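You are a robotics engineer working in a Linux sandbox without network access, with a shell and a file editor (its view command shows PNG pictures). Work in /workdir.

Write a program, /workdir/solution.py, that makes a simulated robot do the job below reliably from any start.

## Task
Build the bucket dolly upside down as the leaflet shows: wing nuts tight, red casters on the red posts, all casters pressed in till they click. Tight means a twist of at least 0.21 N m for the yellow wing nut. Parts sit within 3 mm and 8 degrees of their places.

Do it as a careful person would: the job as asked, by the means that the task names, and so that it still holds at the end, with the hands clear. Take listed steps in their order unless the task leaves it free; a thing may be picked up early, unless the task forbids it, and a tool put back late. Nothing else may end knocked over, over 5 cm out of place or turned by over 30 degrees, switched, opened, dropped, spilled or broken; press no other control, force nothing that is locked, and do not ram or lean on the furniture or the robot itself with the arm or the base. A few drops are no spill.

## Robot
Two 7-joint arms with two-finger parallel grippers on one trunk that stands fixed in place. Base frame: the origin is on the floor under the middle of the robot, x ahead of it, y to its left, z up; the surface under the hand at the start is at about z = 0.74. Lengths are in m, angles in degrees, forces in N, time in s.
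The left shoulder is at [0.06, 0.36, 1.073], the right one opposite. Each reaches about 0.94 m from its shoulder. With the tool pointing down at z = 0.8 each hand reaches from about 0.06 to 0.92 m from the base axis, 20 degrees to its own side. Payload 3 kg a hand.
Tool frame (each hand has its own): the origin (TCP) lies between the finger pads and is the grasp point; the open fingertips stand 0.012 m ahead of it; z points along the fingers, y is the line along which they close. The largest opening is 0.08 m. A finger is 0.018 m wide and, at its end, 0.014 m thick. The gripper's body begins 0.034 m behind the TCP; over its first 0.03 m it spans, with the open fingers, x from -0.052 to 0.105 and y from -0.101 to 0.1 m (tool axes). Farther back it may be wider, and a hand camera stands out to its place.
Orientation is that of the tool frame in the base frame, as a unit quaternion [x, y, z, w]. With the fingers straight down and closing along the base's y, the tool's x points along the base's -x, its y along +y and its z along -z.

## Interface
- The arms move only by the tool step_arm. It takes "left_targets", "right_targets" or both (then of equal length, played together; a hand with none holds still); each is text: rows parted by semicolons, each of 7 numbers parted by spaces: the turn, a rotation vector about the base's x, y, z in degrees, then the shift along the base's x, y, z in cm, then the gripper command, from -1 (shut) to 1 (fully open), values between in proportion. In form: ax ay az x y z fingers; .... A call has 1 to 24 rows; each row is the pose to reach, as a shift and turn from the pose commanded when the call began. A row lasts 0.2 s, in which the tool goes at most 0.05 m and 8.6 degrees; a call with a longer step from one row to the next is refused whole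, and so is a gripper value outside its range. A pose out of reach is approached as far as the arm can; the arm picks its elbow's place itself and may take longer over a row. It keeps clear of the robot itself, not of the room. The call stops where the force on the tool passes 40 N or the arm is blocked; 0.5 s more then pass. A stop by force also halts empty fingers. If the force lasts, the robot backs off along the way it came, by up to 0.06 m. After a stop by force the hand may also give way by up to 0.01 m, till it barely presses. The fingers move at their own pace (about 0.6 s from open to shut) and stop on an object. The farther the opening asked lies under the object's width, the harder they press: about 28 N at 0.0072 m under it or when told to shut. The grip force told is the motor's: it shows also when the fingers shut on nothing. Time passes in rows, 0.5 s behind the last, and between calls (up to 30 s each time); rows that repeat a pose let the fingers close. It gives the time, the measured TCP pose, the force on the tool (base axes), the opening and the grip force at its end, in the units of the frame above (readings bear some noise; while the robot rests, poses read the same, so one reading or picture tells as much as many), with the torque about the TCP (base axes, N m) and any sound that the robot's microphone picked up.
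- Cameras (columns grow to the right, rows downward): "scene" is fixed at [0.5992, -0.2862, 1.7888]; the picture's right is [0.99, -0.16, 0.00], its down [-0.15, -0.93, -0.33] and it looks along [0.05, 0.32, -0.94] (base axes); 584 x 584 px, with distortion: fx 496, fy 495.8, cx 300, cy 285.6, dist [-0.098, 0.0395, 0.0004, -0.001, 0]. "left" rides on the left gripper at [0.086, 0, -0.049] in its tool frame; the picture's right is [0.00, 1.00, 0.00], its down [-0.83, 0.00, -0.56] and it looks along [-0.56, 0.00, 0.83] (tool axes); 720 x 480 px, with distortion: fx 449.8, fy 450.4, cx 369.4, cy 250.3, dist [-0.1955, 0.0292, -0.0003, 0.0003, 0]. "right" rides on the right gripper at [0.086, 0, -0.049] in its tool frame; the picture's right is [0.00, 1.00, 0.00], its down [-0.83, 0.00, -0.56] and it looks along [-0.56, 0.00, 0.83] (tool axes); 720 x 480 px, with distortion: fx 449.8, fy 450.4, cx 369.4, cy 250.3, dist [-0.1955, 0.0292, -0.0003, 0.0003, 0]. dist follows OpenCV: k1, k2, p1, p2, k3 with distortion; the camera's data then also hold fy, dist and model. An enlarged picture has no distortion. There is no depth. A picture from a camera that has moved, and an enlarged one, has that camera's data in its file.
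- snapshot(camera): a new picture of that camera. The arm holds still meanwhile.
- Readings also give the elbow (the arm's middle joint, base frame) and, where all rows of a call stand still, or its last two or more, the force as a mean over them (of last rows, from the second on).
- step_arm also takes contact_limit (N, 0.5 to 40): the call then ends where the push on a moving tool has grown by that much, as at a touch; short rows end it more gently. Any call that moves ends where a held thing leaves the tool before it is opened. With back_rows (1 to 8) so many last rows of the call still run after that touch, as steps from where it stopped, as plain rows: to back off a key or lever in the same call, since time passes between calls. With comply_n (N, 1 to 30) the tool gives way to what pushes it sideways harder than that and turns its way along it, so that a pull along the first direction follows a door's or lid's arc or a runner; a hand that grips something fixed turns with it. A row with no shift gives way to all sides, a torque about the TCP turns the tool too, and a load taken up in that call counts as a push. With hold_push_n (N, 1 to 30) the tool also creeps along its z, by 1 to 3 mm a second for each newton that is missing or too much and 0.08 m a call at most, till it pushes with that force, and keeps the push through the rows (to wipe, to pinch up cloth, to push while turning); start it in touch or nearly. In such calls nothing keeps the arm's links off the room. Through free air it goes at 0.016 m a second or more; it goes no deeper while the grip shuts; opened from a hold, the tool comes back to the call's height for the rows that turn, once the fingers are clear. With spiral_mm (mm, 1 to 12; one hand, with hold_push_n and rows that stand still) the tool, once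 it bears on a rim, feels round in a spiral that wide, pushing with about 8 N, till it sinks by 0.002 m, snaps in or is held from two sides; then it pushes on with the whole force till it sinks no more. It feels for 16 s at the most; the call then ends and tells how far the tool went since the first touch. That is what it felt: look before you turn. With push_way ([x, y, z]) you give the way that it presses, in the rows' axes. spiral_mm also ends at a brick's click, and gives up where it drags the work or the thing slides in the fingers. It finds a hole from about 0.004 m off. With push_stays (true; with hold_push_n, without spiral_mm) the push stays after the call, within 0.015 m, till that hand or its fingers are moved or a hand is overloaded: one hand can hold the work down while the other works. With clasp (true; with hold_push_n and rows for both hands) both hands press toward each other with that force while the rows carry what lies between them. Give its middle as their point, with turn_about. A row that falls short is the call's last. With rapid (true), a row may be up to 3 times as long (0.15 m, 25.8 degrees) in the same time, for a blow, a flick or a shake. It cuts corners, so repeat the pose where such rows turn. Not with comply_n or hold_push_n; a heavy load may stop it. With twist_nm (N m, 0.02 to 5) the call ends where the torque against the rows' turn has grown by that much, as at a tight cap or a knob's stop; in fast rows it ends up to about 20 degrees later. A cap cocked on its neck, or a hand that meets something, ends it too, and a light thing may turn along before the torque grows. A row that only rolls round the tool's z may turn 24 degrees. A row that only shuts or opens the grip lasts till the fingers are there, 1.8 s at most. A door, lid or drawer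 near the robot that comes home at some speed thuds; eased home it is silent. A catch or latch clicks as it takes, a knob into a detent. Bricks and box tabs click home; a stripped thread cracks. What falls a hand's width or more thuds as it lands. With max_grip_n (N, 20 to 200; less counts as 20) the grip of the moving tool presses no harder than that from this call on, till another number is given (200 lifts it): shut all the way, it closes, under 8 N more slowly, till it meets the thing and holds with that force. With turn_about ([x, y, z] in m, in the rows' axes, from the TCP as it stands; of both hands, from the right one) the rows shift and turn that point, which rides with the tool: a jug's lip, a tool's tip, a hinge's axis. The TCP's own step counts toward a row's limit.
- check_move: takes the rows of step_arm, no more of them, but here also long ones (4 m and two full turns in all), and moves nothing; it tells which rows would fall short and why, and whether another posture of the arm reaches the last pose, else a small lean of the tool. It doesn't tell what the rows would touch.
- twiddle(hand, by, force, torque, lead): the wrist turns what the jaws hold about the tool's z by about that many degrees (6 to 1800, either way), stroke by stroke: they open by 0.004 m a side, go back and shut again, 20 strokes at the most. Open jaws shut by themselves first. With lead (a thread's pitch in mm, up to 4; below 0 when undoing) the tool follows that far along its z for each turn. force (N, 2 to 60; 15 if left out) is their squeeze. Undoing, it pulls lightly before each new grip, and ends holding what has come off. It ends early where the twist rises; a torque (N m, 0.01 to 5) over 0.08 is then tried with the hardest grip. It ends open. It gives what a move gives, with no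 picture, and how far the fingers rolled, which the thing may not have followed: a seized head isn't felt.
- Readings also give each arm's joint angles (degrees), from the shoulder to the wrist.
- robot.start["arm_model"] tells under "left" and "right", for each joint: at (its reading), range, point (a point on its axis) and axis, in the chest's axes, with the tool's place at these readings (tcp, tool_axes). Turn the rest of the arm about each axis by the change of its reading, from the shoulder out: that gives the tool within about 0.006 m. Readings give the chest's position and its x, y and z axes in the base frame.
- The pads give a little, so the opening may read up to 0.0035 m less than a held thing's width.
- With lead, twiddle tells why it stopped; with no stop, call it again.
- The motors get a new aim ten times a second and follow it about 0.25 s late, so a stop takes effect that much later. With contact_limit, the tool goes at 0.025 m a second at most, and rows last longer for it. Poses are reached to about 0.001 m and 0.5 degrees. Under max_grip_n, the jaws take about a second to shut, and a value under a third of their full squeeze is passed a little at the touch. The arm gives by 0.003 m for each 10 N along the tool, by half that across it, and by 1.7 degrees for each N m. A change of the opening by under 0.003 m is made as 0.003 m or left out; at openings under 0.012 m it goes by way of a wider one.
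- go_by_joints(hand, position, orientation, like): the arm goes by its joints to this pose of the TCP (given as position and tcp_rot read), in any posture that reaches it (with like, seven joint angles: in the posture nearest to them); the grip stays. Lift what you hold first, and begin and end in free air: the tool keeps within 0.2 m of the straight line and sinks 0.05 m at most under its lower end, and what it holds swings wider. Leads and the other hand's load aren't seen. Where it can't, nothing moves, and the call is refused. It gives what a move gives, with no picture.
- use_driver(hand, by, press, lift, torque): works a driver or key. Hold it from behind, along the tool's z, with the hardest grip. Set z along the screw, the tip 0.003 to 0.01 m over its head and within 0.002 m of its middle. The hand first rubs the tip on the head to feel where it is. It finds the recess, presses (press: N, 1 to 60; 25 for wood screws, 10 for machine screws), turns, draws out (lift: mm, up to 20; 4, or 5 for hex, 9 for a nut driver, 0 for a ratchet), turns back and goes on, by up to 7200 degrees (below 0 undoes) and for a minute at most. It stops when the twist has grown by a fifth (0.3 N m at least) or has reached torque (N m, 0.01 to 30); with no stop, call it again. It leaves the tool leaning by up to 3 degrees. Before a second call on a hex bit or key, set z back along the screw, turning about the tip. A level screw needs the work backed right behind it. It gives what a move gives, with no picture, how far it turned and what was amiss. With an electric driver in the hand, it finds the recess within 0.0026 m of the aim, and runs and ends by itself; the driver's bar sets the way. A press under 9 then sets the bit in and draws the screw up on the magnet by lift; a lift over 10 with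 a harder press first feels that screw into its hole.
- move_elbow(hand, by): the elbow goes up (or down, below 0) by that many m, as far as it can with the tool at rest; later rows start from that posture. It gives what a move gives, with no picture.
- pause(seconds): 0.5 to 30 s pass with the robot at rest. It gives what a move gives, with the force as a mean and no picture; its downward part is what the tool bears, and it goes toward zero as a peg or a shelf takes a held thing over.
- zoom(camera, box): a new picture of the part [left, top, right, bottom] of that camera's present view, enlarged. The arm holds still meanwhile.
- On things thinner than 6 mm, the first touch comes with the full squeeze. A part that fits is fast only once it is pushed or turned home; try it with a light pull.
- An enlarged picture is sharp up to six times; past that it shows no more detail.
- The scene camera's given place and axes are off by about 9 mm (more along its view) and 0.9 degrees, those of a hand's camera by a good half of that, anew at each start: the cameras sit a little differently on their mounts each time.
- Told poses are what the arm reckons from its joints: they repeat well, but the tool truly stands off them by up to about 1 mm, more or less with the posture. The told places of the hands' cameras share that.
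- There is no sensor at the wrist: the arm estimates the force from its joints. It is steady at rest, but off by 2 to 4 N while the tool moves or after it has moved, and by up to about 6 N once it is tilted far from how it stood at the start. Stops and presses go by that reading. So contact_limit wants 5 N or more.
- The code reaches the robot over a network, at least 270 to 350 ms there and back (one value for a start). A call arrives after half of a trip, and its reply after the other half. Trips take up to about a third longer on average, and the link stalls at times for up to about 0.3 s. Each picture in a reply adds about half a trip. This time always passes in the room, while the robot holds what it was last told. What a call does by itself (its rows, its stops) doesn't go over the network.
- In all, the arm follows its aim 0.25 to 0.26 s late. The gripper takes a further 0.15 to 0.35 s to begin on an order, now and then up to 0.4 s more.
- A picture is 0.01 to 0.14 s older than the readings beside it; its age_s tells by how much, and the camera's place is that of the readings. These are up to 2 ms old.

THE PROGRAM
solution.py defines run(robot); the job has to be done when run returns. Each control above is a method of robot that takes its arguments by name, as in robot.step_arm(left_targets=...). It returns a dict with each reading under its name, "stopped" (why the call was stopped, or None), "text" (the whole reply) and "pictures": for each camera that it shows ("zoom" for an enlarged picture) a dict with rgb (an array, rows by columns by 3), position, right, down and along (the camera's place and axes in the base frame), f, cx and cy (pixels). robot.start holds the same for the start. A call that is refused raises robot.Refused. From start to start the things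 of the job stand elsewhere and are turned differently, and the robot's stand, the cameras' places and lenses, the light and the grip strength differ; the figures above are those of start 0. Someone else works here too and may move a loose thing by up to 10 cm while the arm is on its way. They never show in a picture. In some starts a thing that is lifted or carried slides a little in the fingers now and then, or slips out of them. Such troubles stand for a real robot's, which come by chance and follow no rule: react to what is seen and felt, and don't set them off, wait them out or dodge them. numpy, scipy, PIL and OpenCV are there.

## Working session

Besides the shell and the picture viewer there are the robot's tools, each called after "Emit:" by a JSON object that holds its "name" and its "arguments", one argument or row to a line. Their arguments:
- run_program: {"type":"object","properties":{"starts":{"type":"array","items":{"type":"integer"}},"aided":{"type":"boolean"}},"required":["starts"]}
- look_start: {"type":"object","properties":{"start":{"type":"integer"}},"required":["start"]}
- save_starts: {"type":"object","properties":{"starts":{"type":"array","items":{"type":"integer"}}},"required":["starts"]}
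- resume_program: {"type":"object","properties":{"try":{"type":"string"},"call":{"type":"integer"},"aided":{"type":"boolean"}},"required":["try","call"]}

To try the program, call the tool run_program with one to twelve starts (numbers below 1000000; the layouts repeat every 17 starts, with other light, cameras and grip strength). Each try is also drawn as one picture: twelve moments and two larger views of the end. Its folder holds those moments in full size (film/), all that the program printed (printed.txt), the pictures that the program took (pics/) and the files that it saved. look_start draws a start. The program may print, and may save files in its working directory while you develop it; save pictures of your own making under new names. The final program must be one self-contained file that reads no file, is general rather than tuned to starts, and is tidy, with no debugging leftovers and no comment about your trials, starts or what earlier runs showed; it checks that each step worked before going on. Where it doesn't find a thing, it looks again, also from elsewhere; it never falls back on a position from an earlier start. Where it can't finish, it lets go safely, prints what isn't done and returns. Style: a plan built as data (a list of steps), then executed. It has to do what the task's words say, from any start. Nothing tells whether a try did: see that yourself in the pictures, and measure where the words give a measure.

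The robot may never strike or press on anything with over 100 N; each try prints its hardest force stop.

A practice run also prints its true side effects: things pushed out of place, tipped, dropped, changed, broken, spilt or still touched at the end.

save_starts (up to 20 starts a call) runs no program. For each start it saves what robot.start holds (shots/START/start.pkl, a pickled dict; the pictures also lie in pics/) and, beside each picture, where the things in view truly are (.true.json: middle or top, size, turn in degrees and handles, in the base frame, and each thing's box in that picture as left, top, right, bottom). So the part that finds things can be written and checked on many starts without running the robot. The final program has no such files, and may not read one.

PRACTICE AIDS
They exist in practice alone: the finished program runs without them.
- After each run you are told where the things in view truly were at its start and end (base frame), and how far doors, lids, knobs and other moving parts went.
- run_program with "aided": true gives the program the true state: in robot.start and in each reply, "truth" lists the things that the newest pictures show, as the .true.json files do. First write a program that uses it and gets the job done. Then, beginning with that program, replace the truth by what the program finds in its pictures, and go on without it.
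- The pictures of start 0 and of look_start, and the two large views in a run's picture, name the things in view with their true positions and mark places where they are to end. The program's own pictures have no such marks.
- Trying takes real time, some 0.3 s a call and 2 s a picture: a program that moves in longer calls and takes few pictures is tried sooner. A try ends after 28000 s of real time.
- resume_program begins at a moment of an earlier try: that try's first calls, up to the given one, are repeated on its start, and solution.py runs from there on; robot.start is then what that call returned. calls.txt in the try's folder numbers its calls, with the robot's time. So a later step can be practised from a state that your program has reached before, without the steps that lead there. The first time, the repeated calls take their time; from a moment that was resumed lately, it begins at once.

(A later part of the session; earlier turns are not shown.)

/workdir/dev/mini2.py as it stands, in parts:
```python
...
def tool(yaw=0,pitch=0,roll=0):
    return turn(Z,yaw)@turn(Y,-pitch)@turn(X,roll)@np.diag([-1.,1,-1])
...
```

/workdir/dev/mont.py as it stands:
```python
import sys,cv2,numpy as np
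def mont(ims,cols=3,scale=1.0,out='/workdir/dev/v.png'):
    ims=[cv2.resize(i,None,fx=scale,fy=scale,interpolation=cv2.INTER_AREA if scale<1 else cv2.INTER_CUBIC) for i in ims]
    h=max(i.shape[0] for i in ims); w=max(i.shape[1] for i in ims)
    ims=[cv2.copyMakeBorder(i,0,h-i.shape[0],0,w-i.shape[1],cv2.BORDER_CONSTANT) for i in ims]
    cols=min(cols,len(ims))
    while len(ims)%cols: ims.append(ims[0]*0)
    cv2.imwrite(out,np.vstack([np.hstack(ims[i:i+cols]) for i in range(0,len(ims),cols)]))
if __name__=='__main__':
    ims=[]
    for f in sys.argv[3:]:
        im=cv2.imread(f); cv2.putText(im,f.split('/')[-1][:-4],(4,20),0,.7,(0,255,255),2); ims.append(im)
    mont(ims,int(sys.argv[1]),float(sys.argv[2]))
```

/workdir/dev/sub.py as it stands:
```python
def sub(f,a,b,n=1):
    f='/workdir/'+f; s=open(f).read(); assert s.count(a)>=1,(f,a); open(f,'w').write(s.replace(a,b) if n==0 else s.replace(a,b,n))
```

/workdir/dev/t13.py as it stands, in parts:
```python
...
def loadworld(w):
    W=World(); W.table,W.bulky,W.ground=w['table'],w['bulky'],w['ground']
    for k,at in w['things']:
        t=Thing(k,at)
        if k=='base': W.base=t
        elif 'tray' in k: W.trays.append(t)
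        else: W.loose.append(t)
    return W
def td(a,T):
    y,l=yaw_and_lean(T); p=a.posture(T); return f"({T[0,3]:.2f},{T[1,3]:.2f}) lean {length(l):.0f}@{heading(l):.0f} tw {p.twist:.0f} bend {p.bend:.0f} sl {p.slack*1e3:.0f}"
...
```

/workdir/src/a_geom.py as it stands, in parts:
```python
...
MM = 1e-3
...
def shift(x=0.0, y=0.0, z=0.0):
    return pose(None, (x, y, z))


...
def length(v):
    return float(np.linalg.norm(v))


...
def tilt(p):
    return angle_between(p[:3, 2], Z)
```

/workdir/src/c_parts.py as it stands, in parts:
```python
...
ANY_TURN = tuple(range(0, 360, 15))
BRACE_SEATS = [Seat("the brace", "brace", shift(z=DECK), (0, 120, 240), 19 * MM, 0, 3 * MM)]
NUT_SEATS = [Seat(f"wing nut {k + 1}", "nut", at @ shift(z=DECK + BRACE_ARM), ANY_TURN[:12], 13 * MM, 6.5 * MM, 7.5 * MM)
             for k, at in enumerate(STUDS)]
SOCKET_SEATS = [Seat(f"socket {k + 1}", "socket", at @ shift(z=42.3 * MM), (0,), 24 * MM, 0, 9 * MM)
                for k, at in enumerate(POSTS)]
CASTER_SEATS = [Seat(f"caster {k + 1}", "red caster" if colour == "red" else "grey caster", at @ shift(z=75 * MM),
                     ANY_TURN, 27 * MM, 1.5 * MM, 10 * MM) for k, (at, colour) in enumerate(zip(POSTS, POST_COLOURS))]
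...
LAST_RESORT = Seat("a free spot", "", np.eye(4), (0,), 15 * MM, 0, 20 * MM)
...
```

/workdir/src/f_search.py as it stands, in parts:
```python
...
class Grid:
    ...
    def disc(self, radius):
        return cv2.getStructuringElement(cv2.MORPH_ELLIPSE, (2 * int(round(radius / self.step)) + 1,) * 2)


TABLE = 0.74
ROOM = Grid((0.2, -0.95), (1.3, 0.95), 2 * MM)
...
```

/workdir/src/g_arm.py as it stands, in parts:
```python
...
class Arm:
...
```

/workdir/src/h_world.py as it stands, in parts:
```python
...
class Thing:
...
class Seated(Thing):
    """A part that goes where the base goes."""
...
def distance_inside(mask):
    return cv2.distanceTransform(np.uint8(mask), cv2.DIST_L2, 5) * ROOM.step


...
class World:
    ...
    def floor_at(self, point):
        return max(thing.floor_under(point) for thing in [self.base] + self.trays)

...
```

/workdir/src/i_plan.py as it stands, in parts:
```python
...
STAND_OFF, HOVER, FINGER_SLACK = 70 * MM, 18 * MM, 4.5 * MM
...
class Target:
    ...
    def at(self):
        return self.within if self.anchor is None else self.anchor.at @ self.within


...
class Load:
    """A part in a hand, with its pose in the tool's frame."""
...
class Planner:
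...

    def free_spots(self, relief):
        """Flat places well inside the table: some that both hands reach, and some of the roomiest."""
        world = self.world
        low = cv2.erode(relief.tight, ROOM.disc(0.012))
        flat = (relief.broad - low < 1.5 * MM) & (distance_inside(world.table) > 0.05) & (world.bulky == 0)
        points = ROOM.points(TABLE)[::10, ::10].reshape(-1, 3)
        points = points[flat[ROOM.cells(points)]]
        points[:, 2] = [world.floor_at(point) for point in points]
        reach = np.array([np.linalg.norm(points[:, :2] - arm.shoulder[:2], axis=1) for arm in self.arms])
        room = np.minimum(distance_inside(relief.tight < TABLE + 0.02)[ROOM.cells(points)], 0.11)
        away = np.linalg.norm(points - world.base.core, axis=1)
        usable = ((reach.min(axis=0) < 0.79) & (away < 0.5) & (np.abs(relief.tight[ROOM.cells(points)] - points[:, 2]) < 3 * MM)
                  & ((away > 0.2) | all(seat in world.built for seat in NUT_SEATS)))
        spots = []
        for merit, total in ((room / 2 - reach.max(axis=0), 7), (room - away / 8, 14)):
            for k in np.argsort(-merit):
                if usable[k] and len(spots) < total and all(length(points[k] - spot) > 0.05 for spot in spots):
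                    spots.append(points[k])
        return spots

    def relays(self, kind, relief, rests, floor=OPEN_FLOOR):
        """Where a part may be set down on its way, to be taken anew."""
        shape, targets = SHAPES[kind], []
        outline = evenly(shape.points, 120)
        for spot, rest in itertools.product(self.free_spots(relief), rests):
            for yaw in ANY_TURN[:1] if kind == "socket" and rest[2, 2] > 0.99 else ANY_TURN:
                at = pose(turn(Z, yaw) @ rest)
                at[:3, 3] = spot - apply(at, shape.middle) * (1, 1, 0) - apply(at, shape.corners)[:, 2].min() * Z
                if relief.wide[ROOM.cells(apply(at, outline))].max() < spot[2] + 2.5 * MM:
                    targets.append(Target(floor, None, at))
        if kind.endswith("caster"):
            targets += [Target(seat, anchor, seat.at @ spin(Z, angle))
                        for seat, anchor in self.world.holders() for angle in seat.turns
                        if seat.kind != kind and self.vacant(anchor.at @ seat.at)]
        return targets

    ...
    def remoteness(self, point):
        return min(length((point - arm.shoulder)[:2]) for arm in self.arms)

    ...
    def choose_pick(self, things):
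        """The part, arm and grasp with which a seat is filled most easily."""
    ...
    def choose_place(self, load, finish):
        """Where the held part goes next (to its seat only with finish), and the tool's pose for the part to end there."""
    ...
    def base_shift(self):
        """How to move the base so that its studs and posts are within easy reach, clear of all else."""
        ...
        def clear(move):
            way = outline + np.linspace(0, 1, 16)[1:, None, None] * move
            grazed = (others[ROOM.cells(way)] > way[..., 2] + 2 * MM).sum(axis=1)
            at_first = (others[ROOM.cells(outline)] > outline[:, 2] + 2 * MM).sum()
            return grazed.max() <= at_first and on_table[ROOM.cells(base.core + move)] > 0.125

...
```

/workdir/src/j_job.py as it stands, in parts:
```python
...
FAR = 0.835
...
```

```bash
cd /workdir; cat dev/t13.py; echo ------; cat dev/wrap.py; echo ------; cat dev/build.sh; echo ------; cat dev/t23.py; echo -----; cat dev/t24.py; cat dev/lg.sh
```

```text
from common import *
class Fake:
    start={f'{h}_{k}':v for h in('left','right') for k,v in dict(tcp_rot=[0,1,0,0],position=[.6,0,1],width=.08,gripper_force=0,ft_force=[0,0,0]).items()}
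    for h in('left','right'): start[h+'_joint angles']=[0]*7
def loadworld(w):
    W=World(); W.table,W.bulky,W.ground=w['table'],w['bulky'],w['ground']
    for k,at in w['things']:
        t=Thing(k,at)
        if k=='base': W.base=t
        elif 'tray' in k: W.trays.append(t)
        else: W.loose.append(t)
    return W
def td(a,T):
    y,l=yaw_and_lean(T); p=a.posture(T); return f"({T[0,3]:.2f},{T[1,3]:.2f}) lean {length(l):.0f}@{heading(l):.0f} tw {p.twist:.0f} bend {p.bend:.0f} sl {p.slack*1e3:.0f}"
def simulate(W,verbose=True):
    arms=[Arm(Fake,'left'),Arm(Fake,'right')]
    for a in arms: a.pose=a.parking
    P=Planner(W,arms); m=P.base_shift(); print('shift',m,desc(W.base.at)); n=0; noroute=0
    if m is not None: p=P.choose_handle(m); print('  handle',p.arm.name,td(p.arm,p.tool),round(p.cost,1))
    if m is not None: W.base.at=shift(*m)@W.base.at
    def trav(a,g,w,load):
        nonlocal noroute
        for o in arms:
            if o is not a: o.pose=o.parking
        r=P.route(a,g,w,load); a.pose=g
        if r is None: noroute+=1; print('     NO ROUTE')
        return len(r or [])
    for seats in([],BRACE_SEATS,NUT_SEATS,SOCKET_SEATS,CASTER_SEATS):
        if seats is SOCKET_SEATS: print('  turn',[(r[0].name,round(r[2]-r[1])) for r in(P.turning_room(W.built[s],W.built[s].at[:3,3]+.02*Z,.038) for s in NUT_SEATS)])
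        for _ in range(14):
            todo=[s for s in seats if s not in W.built]
            P.outlooks.clear(); cand=[x for x in W.loose if (x.kind in {s.kind for s in todo} if seats else P.remoteness(x.core)>.835)]
            if not cand: break
            t=time.time()
            try:
                p=P.choose_pick(cand); a=p.arm
                r1=trav(a,p.tool@shift(z=-STAND_OFF),p.width,None); W.loose.remove(p.thing); load=Load(a,p.thing.kind,p.within,p.width); a.pose=shift(z=.035)@p.tool
                q=P.choose_place(load,bool(seats)); r2=trav(a,shift(z=q.target.seat.mouth+HOVER)@q.tool,p.width,load); a.pose=q.tool@shift(z=-STAND_OFF); n+=1
            except Trouble as e: print('  TROUBLE',e); break
            s=q.target.seat; at=q.tool@load.within
            if s in todo and s.kind==load.kind: W.built[s]=Seated(load.kind,at,W.base)
            else: W.loose.append(Thing(load.kind,at))
            if verbose and(seats is CASTER_SEATS or s not in todo or p.cost>5): print(f"  {a.name[0]} {load.kind:11} t{tilt(p.thing.at):.0f} w{p.width*1e3:.0f}/{p.opening*1e3:.0f} c{p.cost:.1f} {td(a,p.tool)} -> {s.name}{'' if s in W.built else '*'} c{q.cost:.1f} t{tilt(at):.0f} {td(a,q.tool)} rows {r1},{r2} {time.time()-t:.0f}s")
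    print('  press',[round(P.choose_touch(W.built[s]).cost,1) for s in CASTER_SEATS if s in W.built])
    print('  moves',n,'left',[s.name for s in CASTER_SEATS+SOCKET_SEATS if s not in W.built])
if __name__=='__main__':
    for s in sys.argv[1:]: print('start',s); simulate(loadworld(pickle.load(open(f'/workdir/dev/world{s}.pkl','rb'))))
------


# ======== dev wrapper
import pickle, time, os, sys, traceback
_T0 = time.time(); _LOG = open("log.txt", "a")
def log(*a):
    _LOG.write(" ".join(str(x) for x in a) + "\n"); _LOG.flush()
def _d(T): return f"{(T[:3,3]*1000).round(1).tolist()} yaw {heading(T[:3,0]):.1f} tilt {tilt(T):.1f}"
def _td(a, T):
    y, l = yaw_and_lean(T); p = a.posture(T)
    return f"{a.name[0]} ({T[0,3]:.3f},{T[1,3]:.3f},{T[2,3]:.3f}) lean {length(l):.0f}@{heading(l):.0f} tw {p.twist:.0f} bend {p.bend:.0f} sl {p.slack*1e3:.0f}"
class _Robot:
    def __init__(s, r, n): s.r, s.n, s.Refused, s.start, s.t, s.truth, s.pic = r, n, r.Refused, dict(r.start), 0, None, 0
    def __getattr__(s, name):
        def call(**k):
            s.n += 1
            try: out = getattr(s.r, name)(**k)
            except s.r.Refused as e: log(f"    #{s.n} {name} REFUSED {e}"); raise
            s.t = out.get("time_s", s.t); s.truth = out.get("truth") or s.truth
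            h = next((h for h in ("left", "right") if h + "_targets" in k), k.get("hand"))
            if h:
                o = {a: b for a, b in k.items() if "targets" not in a and a not in("position", "orientation")}
                if o or out.get("stopped") or out.get("heard") or VERBOSE or abs(out[h+'_ft_force'][2]) > 9:
                    log(f"    #{s.n} {name[:4]} {h[0]} {k.get(h+'_targets','').count(';')+1} {o} {(out.get('stopped') or '')[:110]} {out.get('heard') or ''} p {out[h+'_position']} yaw {yaw_and_lean(pose(Rotation.from_quat(out[h+'_tcp_rot']).as_matrix()))[0]:.1f} F {out[h+'_ft_force']} Tz {out[h+'_ft_torque'][2]} w {out[h+'_width']}")
                if "out of reach" in out["text"] or "spiral_mm" in k: log("      TEXT", out["text"][:500].replace("\n", " | "))
            if out.get("pictures"): log(f"    #{s.n} {name} {k}")
            return out
        return call
def _err(job, kind, at):
    T = job.robot.truth
    if not T: return ""
    c = apply(at, SHAPES[kind].middle); T = [t for t in T if t["name"].endswith(kind)]
    if not T: return ""
    t = min(T, key=lambda t: length(t["centre"] - c)); return f"err {((c - t['centre'])*1e3).round(1).tolist()} t{t['tilt']}"
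def _hook(cls, name, after):
    f = getattr(cls, name)
    def g(self, *a, **k):
        t = time.process_time(); r = f(self, *a, **k); after(self, a, r, time.process_time() - t); return r
    setattr(cls, name, g)
_pick = lambda s, a, r, t: log(f"  pick {r.thing.kind} c{r.cost:.1f} w{(r.width or 0)*1e3:.0f}/{r.opening*1e3:.0f} {_td(r.arm, r.tool)} part {_d(r.thing.at)} [{t:.0f}s]")
for _n in ("choose_pick", "choose_handle", "choose_touch"): _hook(Planner, _n, _pick)
_hook(Planner, "choose_place", lambda s, a, r, t: log(f"  place {r.target.seat.name} c{r.cost:.1f} {_td(a[0].arm, r.tool)} t{tilt(r.target.at):.0f} [{t:.0f}s]"))
_hook(Planner, "base_shift", lambda s, a, r, t: log("  shift", r))
_hook(Planner, "turning_room", lambda s, a, r, t: log("  room", r[0].name, round(r[1]), round(r[2])))
_hook(Planner, "route", lambda s, a, r, t: r is None and log("  NO ROUTE", _td(a[0], a[0].pose), _td(a[0], a[1])))
_hook(World, "review", lambda s, a, r, t: log("  review", " ".join(f"{k.kind[:8]}:{q:.2f}" for k, q in r.items()), "| base", _d(s.base.at), f"[{t:.0f}s]"))
_hook(World, "seek", lambda s, a, r, t: a[2] and log("  seek", a[0], a[2], [(p.core * 1e3).round().tolist() + [round(tilt(p.at))] for p in r], f"[{t:.0f}s]"))
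_hook(World, "look_in_seat", lambda s, a, r, t: a[0] in s.built and log("  found in seat", a[0].name, _d(s.built[a[0]].on_base)))
_hook(World, "pin_base", lambda s, a, r, t: a[0] in CASTER_SEATS and log("  pin", r, _d(s.base.at)))
_hook(World, "sits", lambda s, a, r, t: log("  sits", a[0].name, r, _d(inverse(s.base.at @ a[0].at) @ a[1])))
def _insp(s, a, r, t):
    v = a[0].last_view; s.world.block_view(v, r.core, r.shape.radius, s.hand(a[0]))
    log(f"  seen {r.kind} q {likeness(r.shape, r.at, v):.2f} {_d(r.at)} {_err(s, r.kind, r.at)} hand yaw {yaw_and_lean(a[0].pose)[0]:.1f}"); _snap(s, v, [(r.shape, r.at), (s.world.base.shape, s.world.base.at)])
_hook(Job, "inspect", _insp)
_hook(Arm, "look", lambda s, a, r, t: setattr(s, "last_view", r))
_hook(Job, "calibrate", lambda s, a, r, t: log("  mount", six_of(a[0][0].camera.mount).round(4), _d(s.world.base.at)))
_hook(Job, "grasp", lambda s, a, r, t: log(f"  grasped w {a[0].arm.width} f {a[0].arm.squeeze} joints {a[0].arm.joints.round().tolist()}"))
_sl = Job.settle_load
def _sl2(s, v):
    l = s.load; b = l.within; _sl(s, v); at = l.arm.pose @ l.within; d = six_of(l.within @ inverse(b)); v.blockers = l.arm.fingers()
    log(f"  held q {likeness(SHAPES[l.kind], at, v):.2f} turn {np.degrees(d[:3]).round(1).tolist()} shift {((l.within-b)[:3,3]*1e3).round(1).tolist()} {_err(s, l.kind, at)} joints {l.arm.joints.round().tolist()}"); _snap(s, v, [(SHAPES[l.kind], at)])
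Job.settle_load = _sl2
def _snap(job, v, items):
    im = v.rgb[:, :, ::-1].copy(); os.makedirs("ov", exist_ok=True)
    for sh, at in items:
        px = v.pixels(apply(at, sh.points[sh.seen_edges(apply(inverse(at), v.eye))[0]]))
        for p in px[v.inside(px)]: cv2.circle(im, (int(p[0] * 16), int(p[1] * 16)), 8, (0, 255, 0), -1, cv2.LINE_AA, 4)
    cv2.imwrite(f"ov/{job.robot.n:04}.jpg", im)
def _state(job):
    w, name = job.world, lambda x: x.name if isinstance(x, (Seat, Arm, Camera)) else x
    return dict(n=job.robot.n, done=[name(x) for x in job.done], mounts=[c.mount for c in (job.arms[0].camera, job.arms[1].camera, job.scene)],
                arms=[{k: v for k, v in vars(a).items() if k not in ("robot", "camera", "last_view", "parking")} for a in job.arms],
                base=w.base and w.base.at, trays=[(t.kind, t.at) for t in w.trays], loose=[(t.kind, t.at) for t in w.loose],
                built=[(s.name, t.on_base) for s, t in w.built.items()], maps=w.ground is not None and (np.packbits(w.table), np.packbits(w.bulky), np.float16(w.ground - TABLE)),
                load=job.load and (job.load.arm.name, job.load.kind, job.load.within, job.load.width))
def _restore(job, s):
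    w = job.world; names = {x.name: x for x in SEATS + job.arms + [job.scene]}
    job.done |= {names.get(x, x) for x in s["done"]}
    for c, m in zip((job.arms[0].camera, job.arms[1].camera, job.scene), s["mounts"]): c.mount = m
    for a, v in zip(job.arms, s["arms"]): vars(a).update(v)
    w.base = Thing("base", s["base"]); w.trays = [Thing(*t) for t in s["trays"]]; w.loose = [Thing(*t) for t in s["loose"]]
    for n, at in s["built"]: w.built[names[n]] = Seated(names[n].kind, w.base.at @ at, w.base)
    w.table, w.bulky = (np.unpackbits(m)[:np.prod(ROOM.size)].reshape(ROOM.size) for m in s["maps"][:2]); w.ground = np.float32(s["maps"][2]) + np.float32(TABLE)
    if s["load"]: job.load = Load(names[s["load"][0]], *s["load"][1:])
_plan, _attempt, _run, _JOB = make_plan, attempt, run, []
def make_plan(job):
    _JOB.append(job)
    if RESUME: _restore(job, RESUME)
    return [s for s in _plan(job) if not any(s.name.startswith(k) for k in SKIP)]
class _Stop(BaseException): pass
def attempt(robot, name, action, *a):
    import gzip
    job = _JOB[0]; os.makedirs("st", exist_ok=True); pickle.dump(_state(job), gzip.open(f"st/{robot.n}.gz", "wb", 1))
    if (STOP and name.startswith(STOP)) or len(_TROUBLES) > MAX_TROUBLES: raise _Stop
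    log(f"== {name} [call {robot.n}, t {robot.t:.0f}, real {time.time()-_T0:.0f}, cpu {time.process_time():.0f}]")
    def act(*a):
        try: action(*a)
        except (Trouble, robot.Refused) as e: log("  TROUBLE", e); _TROUBLES.append(e); raise
    return _attempt(robot, name, act, *a)
_TROUBLES = []
def run(robot):
    global RESUME
    import gzip
    if RESUME: RESUME = pickle.load(gzip.open("/workdir/runs/" + RESUME))
    r = _Robot(robot, RESUME["n"] if RESUME else 0)
    if RESUME:
        for h in ("left", "right"): r.start.update({f"{h}_{k}": v for k, v in dict(tcp_rot=[0,1,0,0], position=[.6,0,1], width=.08, gripper_force=0, ft_force=[0,0,0]).items()}, **{h + "_joint angles": [0]*7})
    try: _run(r)
    except _Stop: log("stopped")
    except Exception: log(traceback.format_exc()); raise
    log(f"end [call {r.n}, t {r.t:.0f}, real {time.time()-_T0:.0f}, cpu {time.process_time():.0f}]")
------
#!/bin/bash
# usage: build.sh [RESUME state] [STOP step prefix] [max troubles] [verbose]
cd /workdir; (cat src/[a-j]_*.py; echo; echo "RESUME, STOP, MAX_TROUBLES, VERBOSE = '$1', '$2', ${3:-4}, ${4:-0}"; echo "SKIP = [k for k in '$SKIP'.split(',') if k]"; cat dev/wrap.py) > solution.py; OMP_NUM_THREADS=1 python -c "import solution" && echo built
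------
from t13 import *
def draw(W,P=None,marks=()):
    h=W.heights(); im=cv2.applyColorMap(np.uint8(np.clip((h-TABLE)/.16,0,1)**.6*255),cv2.COLORMAP_TURBO); im[(W.table==0)&(h<TABLE+.015)]=0
    im=cv2.resize(im,None,fx=2,fy=2,interpolation=cv2.INTER_NEAREST); px=lambda p:tuple(int(2*v) for v in ROOM.cells(np.array(p))[::-1])
    for y in(.36,-.36):
        for r in(.8,.887):
            for a in range(-90,90): cv2.circle(im,px(np.array([.06,y,0])+r*toward(a)),1,(255,255,255),-1)
    if P:
        for s in P.free_spots(Relief(h)): cv2.circle(im,px(s),5,(255,0,255),-1)
    for m in marks: cv2.circle(im,px(m),7,(255,255,255),2)
    return np.ascontiguousarray(im[230:900,250:1600][::-1,::-1])
if __name__=='__main__':
    ims=[]
    for s in sys.argv[1:]:
        W=loadworld(pickle.load(open(f'/workdir/dev/world{s}.pkl','rb'))); arms=[Arm(Fake,'left'),Arm(Fake,'right')]; P=Planner(W,arms); m=P.base_shift()
        if m is not None: W.base.at=shift(*m)@W.base.at
        ims.append(draw(W,P)); cv2.putText(ims[-1],s,(10,40),0,1.3,(255,255,255),2)
    mont(ims,2,.7)
-----
from t13 import *
for s,kind in((2,'red caster'),(14,'grey caster')):
    W=loadworld(pickle.load(open(f'/workdir/dev/world{s}.pkl','rb'))); arms=[Arm(Fake,'left'),Arm(Fake,'right')]; P=Planner(W,arms); a=arms[1]
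    t=max((x for x in W.loose if x.kind==kind),key=lambda x:P.remoteness(x.core)); print(t.at)
    for n,p in(('wheel',WHEEL),('collar',(0,0,.004)),('tip',(0,0,-.026))): q=apply(t.at,p); print(n,q,round(P.remoteness(q),4))
    tools,shut,ext,wid,own=makeshift_grasps(kind); T=t.at@tools; po=a.posture(T); lean=np.degrees(np.arccos(-T[:,2,2])); R=Relief(W.heights([t]))
    i=np.flatnonzero((po.slack>-.02)&(lean<62)&(po.bend>0)); tight,wide=R.finger_room(T[i],np.maximum(ext[i]-.003,.004)); body=R.body_room(a,T[i])
    sc=np.min([po.slack[i],tight,body,(po.bend[i]-7)*1e-3],axis=0)
    for k in np.argsort(-sc)[:8]: j=i[k]; print(td(a,T[j]),f"tight {tight[k]*1e3:.1f} body {body[k]*1e3:.0f} w {wid[j]*1e3:.0f} ext {ext[j]*1e3:.0f} own {own[j]:.1f}")
#!/bin/bash
# lg.sh run from_call to_call [grep -v pattern]
awk -v a=${2:-0} -v b=${3:-99999} '{ if (match($0,/#[0-9]+/)) n=substr($0,RSTART+1,RLENGTH-1)+0; else if (match($0,/call [0-9]+/)) n=substr($0,RSTART+5,RLENGTH-5)+0; if (n>=a && n<=b) print }' /workdir/runs/$1/log.txt | sed "s/; the commanded pose is now the measured one//; s/'contact_limit'/cl/; s/stopped in row/STOP/" | grep -v "zoom\|snapshot\|go_b . 1 {'hand': '[a-z]*', 'like'" | grep -v "${4:-XXXX}" | cut -c1-${W:-210}
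```

```bash
cd /workdir; cat dev/common.py; cat dev/sub.py; tail -n 100 dev/sim_a.txt | cut -c1-200 | grep -i -E "layout|start|moves|trouble" | head -40
```

```text
import pickle,glob,os,sys,time
for _f in sorted(glob.glob('/workdir/src/[a-j]_*.py')): exec(compile(open(_f).read(),_f,'exec'))
from mont import mont
class Cam0:
    def __init__(s): s.mount=np.eye(4); s.shake=ARM_ERROR
def loadview(path,cam):
    p=pickle.load(open(path+'.pkl','rb')); p['rgb']=cv2.imread(path+'.png')[:,:,::-1].copy()
    v=View(p,cam); v.meta=p; v.name=path.split('/')[-1]; return v
def overlay(v,items,scale=2,crop=True,found=None):
    im=cv2.resize(v.rgb[:,:,::-1],None,fx=scale,fy=scale,interpolation=cv2.INTER_CUBIC); allp=[]
    for sh,at in items:
        i,o=sh.seen_edges(apply(inverse(at),v.eye)); P=apply(at,sh.points[i])
        px=(v.pixels(P)+.5)*scale-.5; ok=v.inside(px/scale)
        allp.append(px[ok])
        for p in px[ok]: cv2.circle(im,(int(p[0]*16),int(p[1]*16)),12,(0,255,0),-1,cv2.LINE_AA,4)
    if crop and sum(len(a) for a in allp):
        a=np.vstack(allp); lo=np.maximum(a.min(0)-25,0).astype(int); hi=(a.max(0)+25).astype(int); im=im[lo[1]:hi[1],lo[0]:hi[0]]
    return np.ascontiguousarray(im)
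def fitsize(im,w=580,h=440):
    s=min(w/im.shape[1],h/im.shape[0]); return cv2.resize(im,None,fx=s,fy=s,interpolation=cv2.INTER_AREA if s<1 else cv2.INTER_CUBIC)
np.set_printoptions(precision=4,suppress=True,linewidth=200)
def basepose(t): return pose(turn(Z,t['yaw']),[*t['centre'][:2],.74])@shift(0,-.0128,0)
CAL=[12,12,10,8,6,5,4,4,3,3,2,2,1.5,1.5]
def dataset(d):
    class D: pass
    D.cams={k:Camera(k,ARM_ERROR) for k in 'lrs'}
    D.v={os.path.basename(f)[:-4]:None for f in glob.glob(d+'/*.pkl')}
    for n in D.v: D.v[n]=loadview(d+'/'+n,D.cams[n[0] if n[1] in 'bt' and n[0] in 'lr' else 's'])
    D.truth=D.v['full'].meta['truth']; return D
def desc(T): return f"{(T[:3,3]*1000).round(1)} yaw {heading(T[:3,0]):.2f}"
def fk(m,q):
    T=np.eye(4); out=[]
    for p,a,at,v in zip(m['point'],m['axis'],m['at'],q):
        p=np.array(p)+[0,0,1.073]; out.append((apply(T,p),T[:3,:3]@a)); T=T@shift(*p)@spin(unit(a),v-at)@shift(*-p)
    return out,T@pose(np.array(m['tool_axes']).T,np.array(m['tcp'])+[0,0,1.073])
import json
def runview(path,cam):
    j=json.load(open(path+'.json')); j['rgb']=cv2.imread(path+'.png')[:,:,::-1].copy()
    if 'fx' in j and 'f' not in j: j['f']=j['fx']
    return View(j,cam)
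import gzip,re
def picfile(run,call):
    L=[l.split() for l in open(f'/workdir/runs/{run}/calls.txt')]; k=[int(l[0]) for l in L if l[-1] in('snapshot','zoom')]
    F=sorted(f[:-4] for f in glob.glob(f'/workdir/runs/{run}/pics/*.png') if not os.path.basename(f).startswith('000'))
    M=[int(m) for m in re.findall(r'#(\d+) (?:snapshot|zoom)',open(f'/workdir/runs/{run}/log.txt').read())]
    return F[len(F)-len(M)+M.index(call)]
def state(run,call):
    n=max(int(os.path.basename(f)[:-3]) for f in glob.glob(f'/workdir/runs/{run}/st/*.gz') if int(os.path.basename(f)[:-3])<=call)
    return pickle.load(gzip.open(f'/workdir/runs/{run}/st/{n}.gz'))
def callview(run,call):
    f=picfile(run,call); name=f.split('_')[-1]; s=state(run,call)
    cam=Camera(name,ARM_ERROR if name in('left','right') else spread(.02,.1)); cam.mount=s['mounts'][{'left':0,'right':1}.get(name,2)]
    return runview(f,cam)
def sub(f,a,b,n=1):
    f='/workdir/'+f; s=open(f).read(); assert s.count(a)>=1,(f,a); open(f,'w').write(s.replace(a,b) if n==0 else s.replace(a,b,n))
  moves 14 left []
start 2
  TROUBLE no grasp brings the red caster to its seat
  TROUBLE no grasp brings the red caster to its seat
  moves 15 left ['caster 4']
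start 3
  moves 16 left []
start 4
  moves 17 left []
start 6
  moves 20 left []
start 7
  moves 22 left []
start 9
  moves 18 left []
```

```bash
cd /workdir/dev; export OMP_NUM_THREADS=1; time python t23.py 0 13 6 7 2 14
```

```text
real	0m3.618s
user	0m3.425s
sys	0m0.201s
```

View /workdir/dev/v.png

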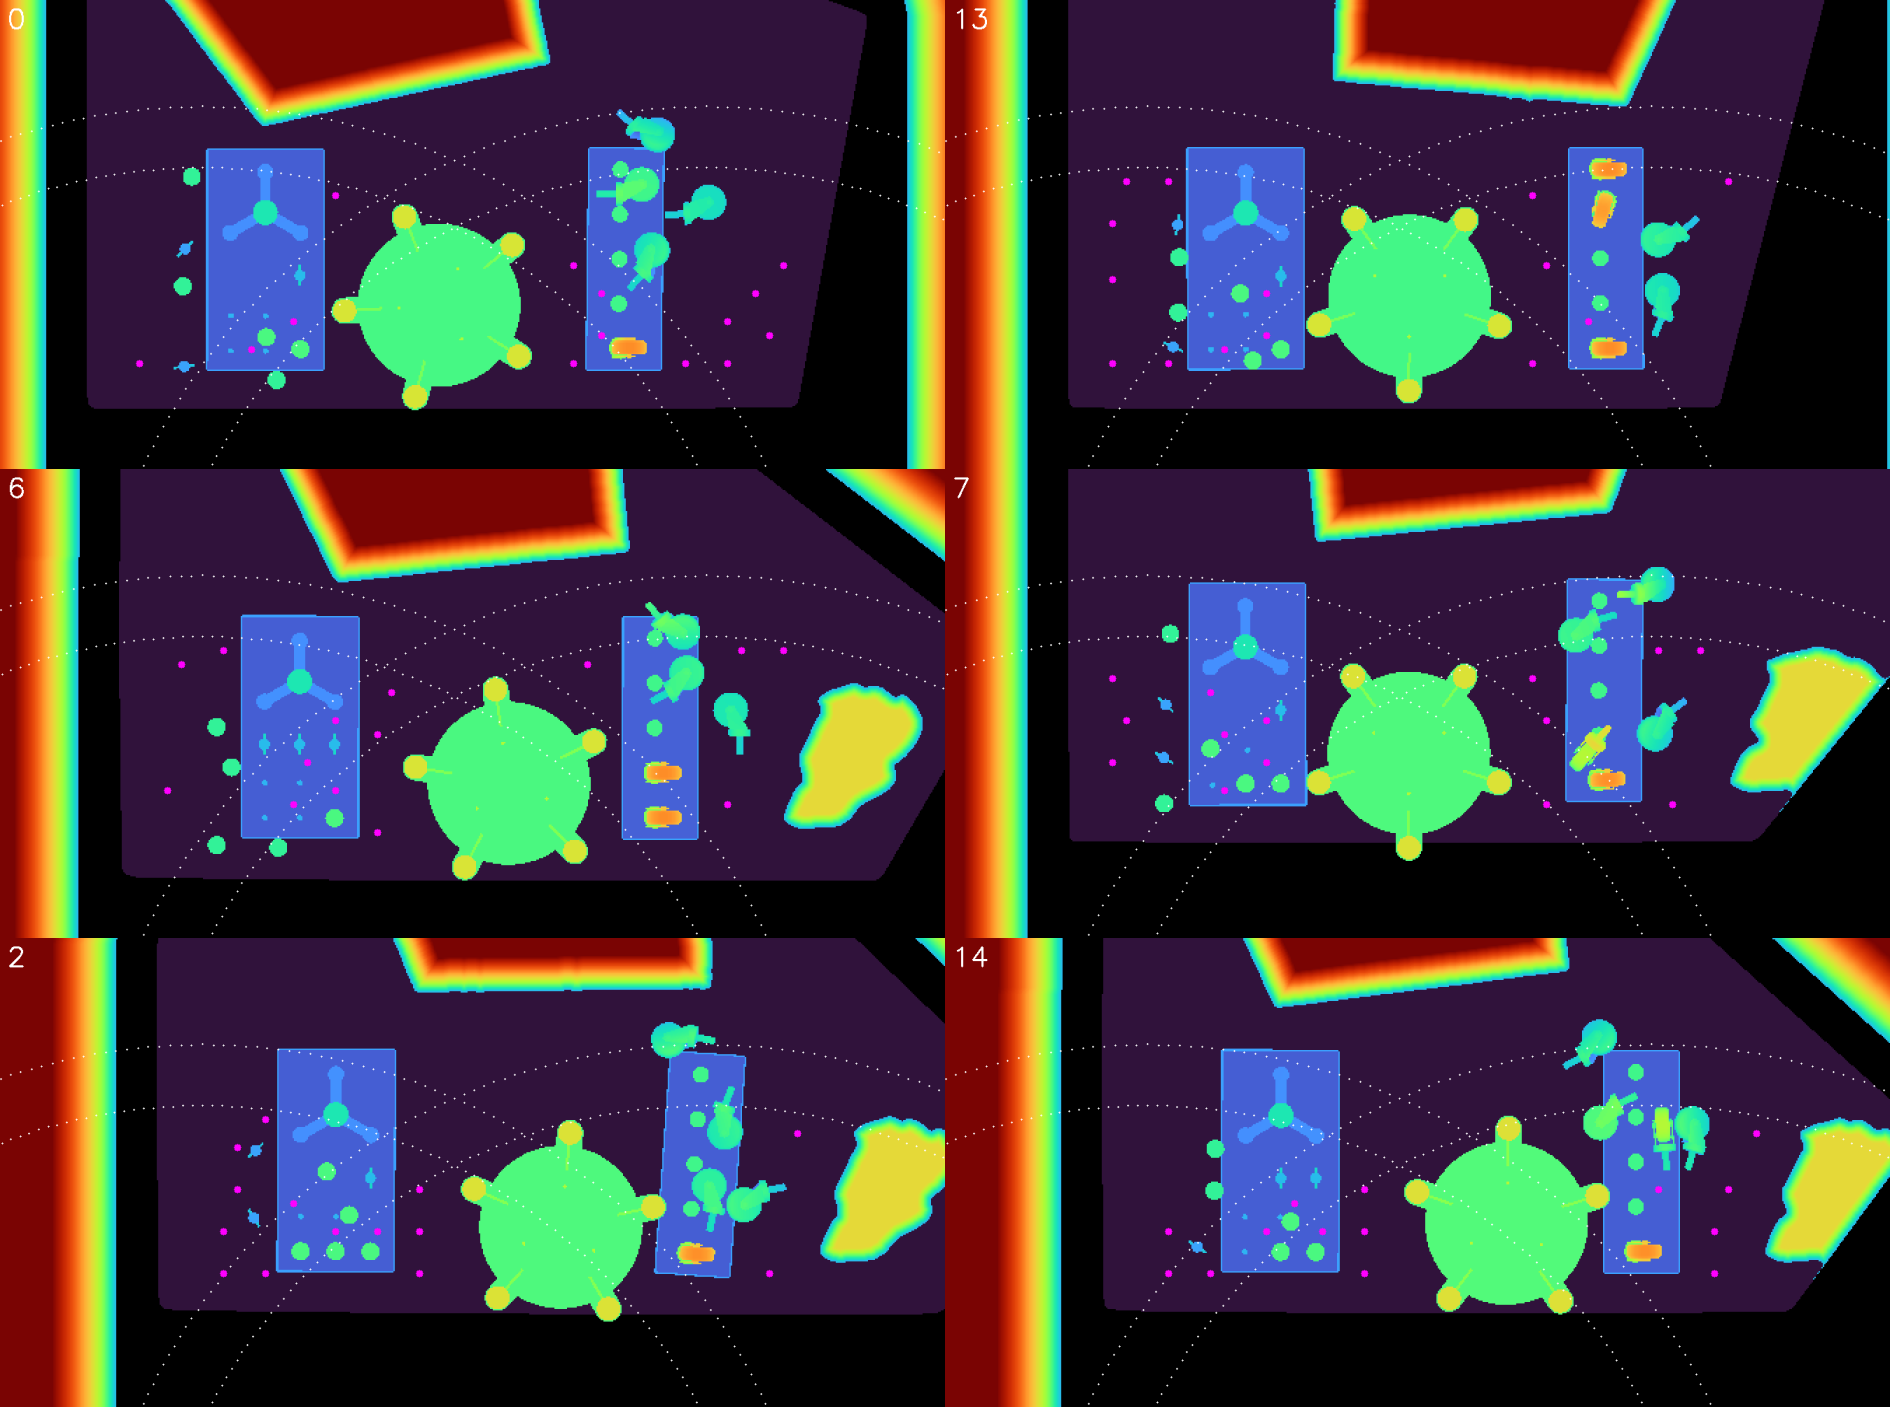

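```bash
cd /workdir/dev; export OMP_NUM_THREADS=1
python - <<'E'
from sub import sub
s=open('/workdir/src/i_plan.py').read()
a=s.index("    def free_spots"); b=s.index("    def relays")
new='''    def free_spots(self, relief):
        """Flat places well inside the table and apart from each other, the roomiest first."""
        world = self.world
        low = cv2.erode(relief.tight, ROOM.disc(0.012))
        flat = (relief.broad - low < 1.5 * MM) & (distance_inside(world.table) > 0.04) & (world.bulky == 0)
        points = ROOM.points(TABLE)[::5, ::5].reshape(-1, 3)
        points = points[flat[ROOM.cells(points)] & (np.linalg.norm(points - world.base.core, axis=1) < 0.55)]
        points = points[[self.remoteness(point) < 0.81 for point in points]]
        points[:, 2] = [world.floor_at(point) for point in points]
        cells = ROOM.cells(points)
        room = distance_inside(flat)[cells].clip(0, 0.04) + distance_inside(relief.tight < TABLE + 0.02)[cells].clip(0, 0.12) / 2
        usable = ((np.abs(relief.tight[cells] - points[:, 2]) < 3 * MM)
                  & ((np.linalg.norm(points - world.base.core, axis=1) > 0.2) | all(seat in world.built for seat in NUT_SEATS)))
        spots = []
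        for k in np.argsort(-room):
            if usable[k] and all(length(points[k] - spot) > 0.065 for spot in spots):
                spots.append(points[k])
        return spots

'''
open('/workdir/src/i_plan.py','w').write(s[:a]+new+s[b:])
sub('src/i_plan.py','''        for spot, rest in itertools.product(self.free_spots(relief), rests):
            for yaw in ANY_TURN[:1] if kind == "socket" and rest[2, 2] > 0.99 else ANY_TURN:''','''        for (k, spot), rest in itertools.product(enumerate(self.free_spots(relief)), rests):
            for yaw in ANY_TURN[:1] if kind == "socket" and rest[2, 2] > 0.99 else ANY_TURN[k % 2::2]:''')
E
cat > t25.py <<'E'
from t13 import *
import io,contextlib
MODE=os.environ.get('MODE','')
def simc(W):
    arms=[Arm(Fake,'left'),Arm(Fake,'right')]
    for a in arms: a.pose=a.parking
    P=Planner(W,arms); m=P.base_shift(); out=[]; n=0; tot=0
    if m is not None: W.base.at=shift(*m)@W.base.at
    for seats in([],CASTER_SEATS):
        if seats:
            W.loose=[x for x in W.loose if x.kind.endswith('caster')]
            for s in BRACE_SEATS+NUT_SEATS+SOCKET_SEATS: W.built[s]=Seated(s.kind,W.base.at@s.at,W.base)
        for _ in range(16):
            todo=[s for s in seats if s not in W.built]
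            P.outlooks.clear(); cand=[x for x in W.loose if (x.kind in {s.kind for s in todo} if seats else P.remoteness(x.core)>FAR)]
            if not cand: break
            t=time.time()
            try:
                p=P.choose_pick(cand); a=p.arm
                for o in arms: o.pose=o.parking
                W.loose.remove(p.thing); load=Load(a,p.thing.kind,p.within,p.width); a.pose=shift(z=.035)@p.tool
                q=P.choose_place(load,bool(seats)); a.pose=q.tool@shift(z=-STAND_OFF); n+=1
            except Trouble as e: out.append(f'  TROUBLE {e}'); break
            s=q.target.seat; at=q.tool@load.within
            if s in todo and s.kind==load.kind: W.built[s]=Seated(load.kind,at,W.base)
            else: W.loose.append(Thing(load.kind,at))
            out.append(f"  {a.name[0]} {load.kind[:4]} t{tilt(p.thing.at):.0f} w{p.width*1e3:.0f} c{p.cost:.1f} {td(a,p.tool)} -> {s.name}{'' if s in W.built else '*'}{'LR' if s is LAST_RESORT else ''} c{q.cost:.1f} t{tilt(at):.0f} {td(a,q.tool)} {time.time()-t:.0f}s")
    return out,n,[s.name for s in CASTER_SEATS if s not in W.built]
if __name__=='__main__':
    for s in sys.argv[1:]:
        t=time.time(); out,n,left=simc(loadworld(pickle.load(open(f'/workdir/dev/world{s}.pkl','rb'))))
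        print('start',s,'moves',n,'left',left,f'{time.time()-t:.0f}s'); print('\n'.join(out),flush=True)
E
python t23.py 0 13 6 7
(python t25.py 0 6 1 3 4 5 8 9 > sim_a.txt 2>&1 &); python t25.py 13 7 10 11 12 14 15 16 > sim_b.txt 2>&1; sleep 20; grep -h start sim_a.txt sim_b.txt
```

```text
start 0 moves 7 left [] 39s
start 6 moves 8 left [] 28s
start 1 moves 5 left [] 8s
start 3 moves 7 left [] 27s
start 4 moves 8 left [] 25s
start 5 moves 11 left [] 65s
start 8 moves 9 left [] 44s
start 9 moves 8 left [] 48s
start 13 moves 7 left [] 20s
start 7 moves 11 left [] 47s
start 10 moves 8 left [] 39s
start 11 moves 8 left [] 43s
start 12 moves 8 left [] 46s
start 14 moves 10 left [] 52s
start 15 moves 7 left [] 29s
start 16 moves 7 left [] 34s
```

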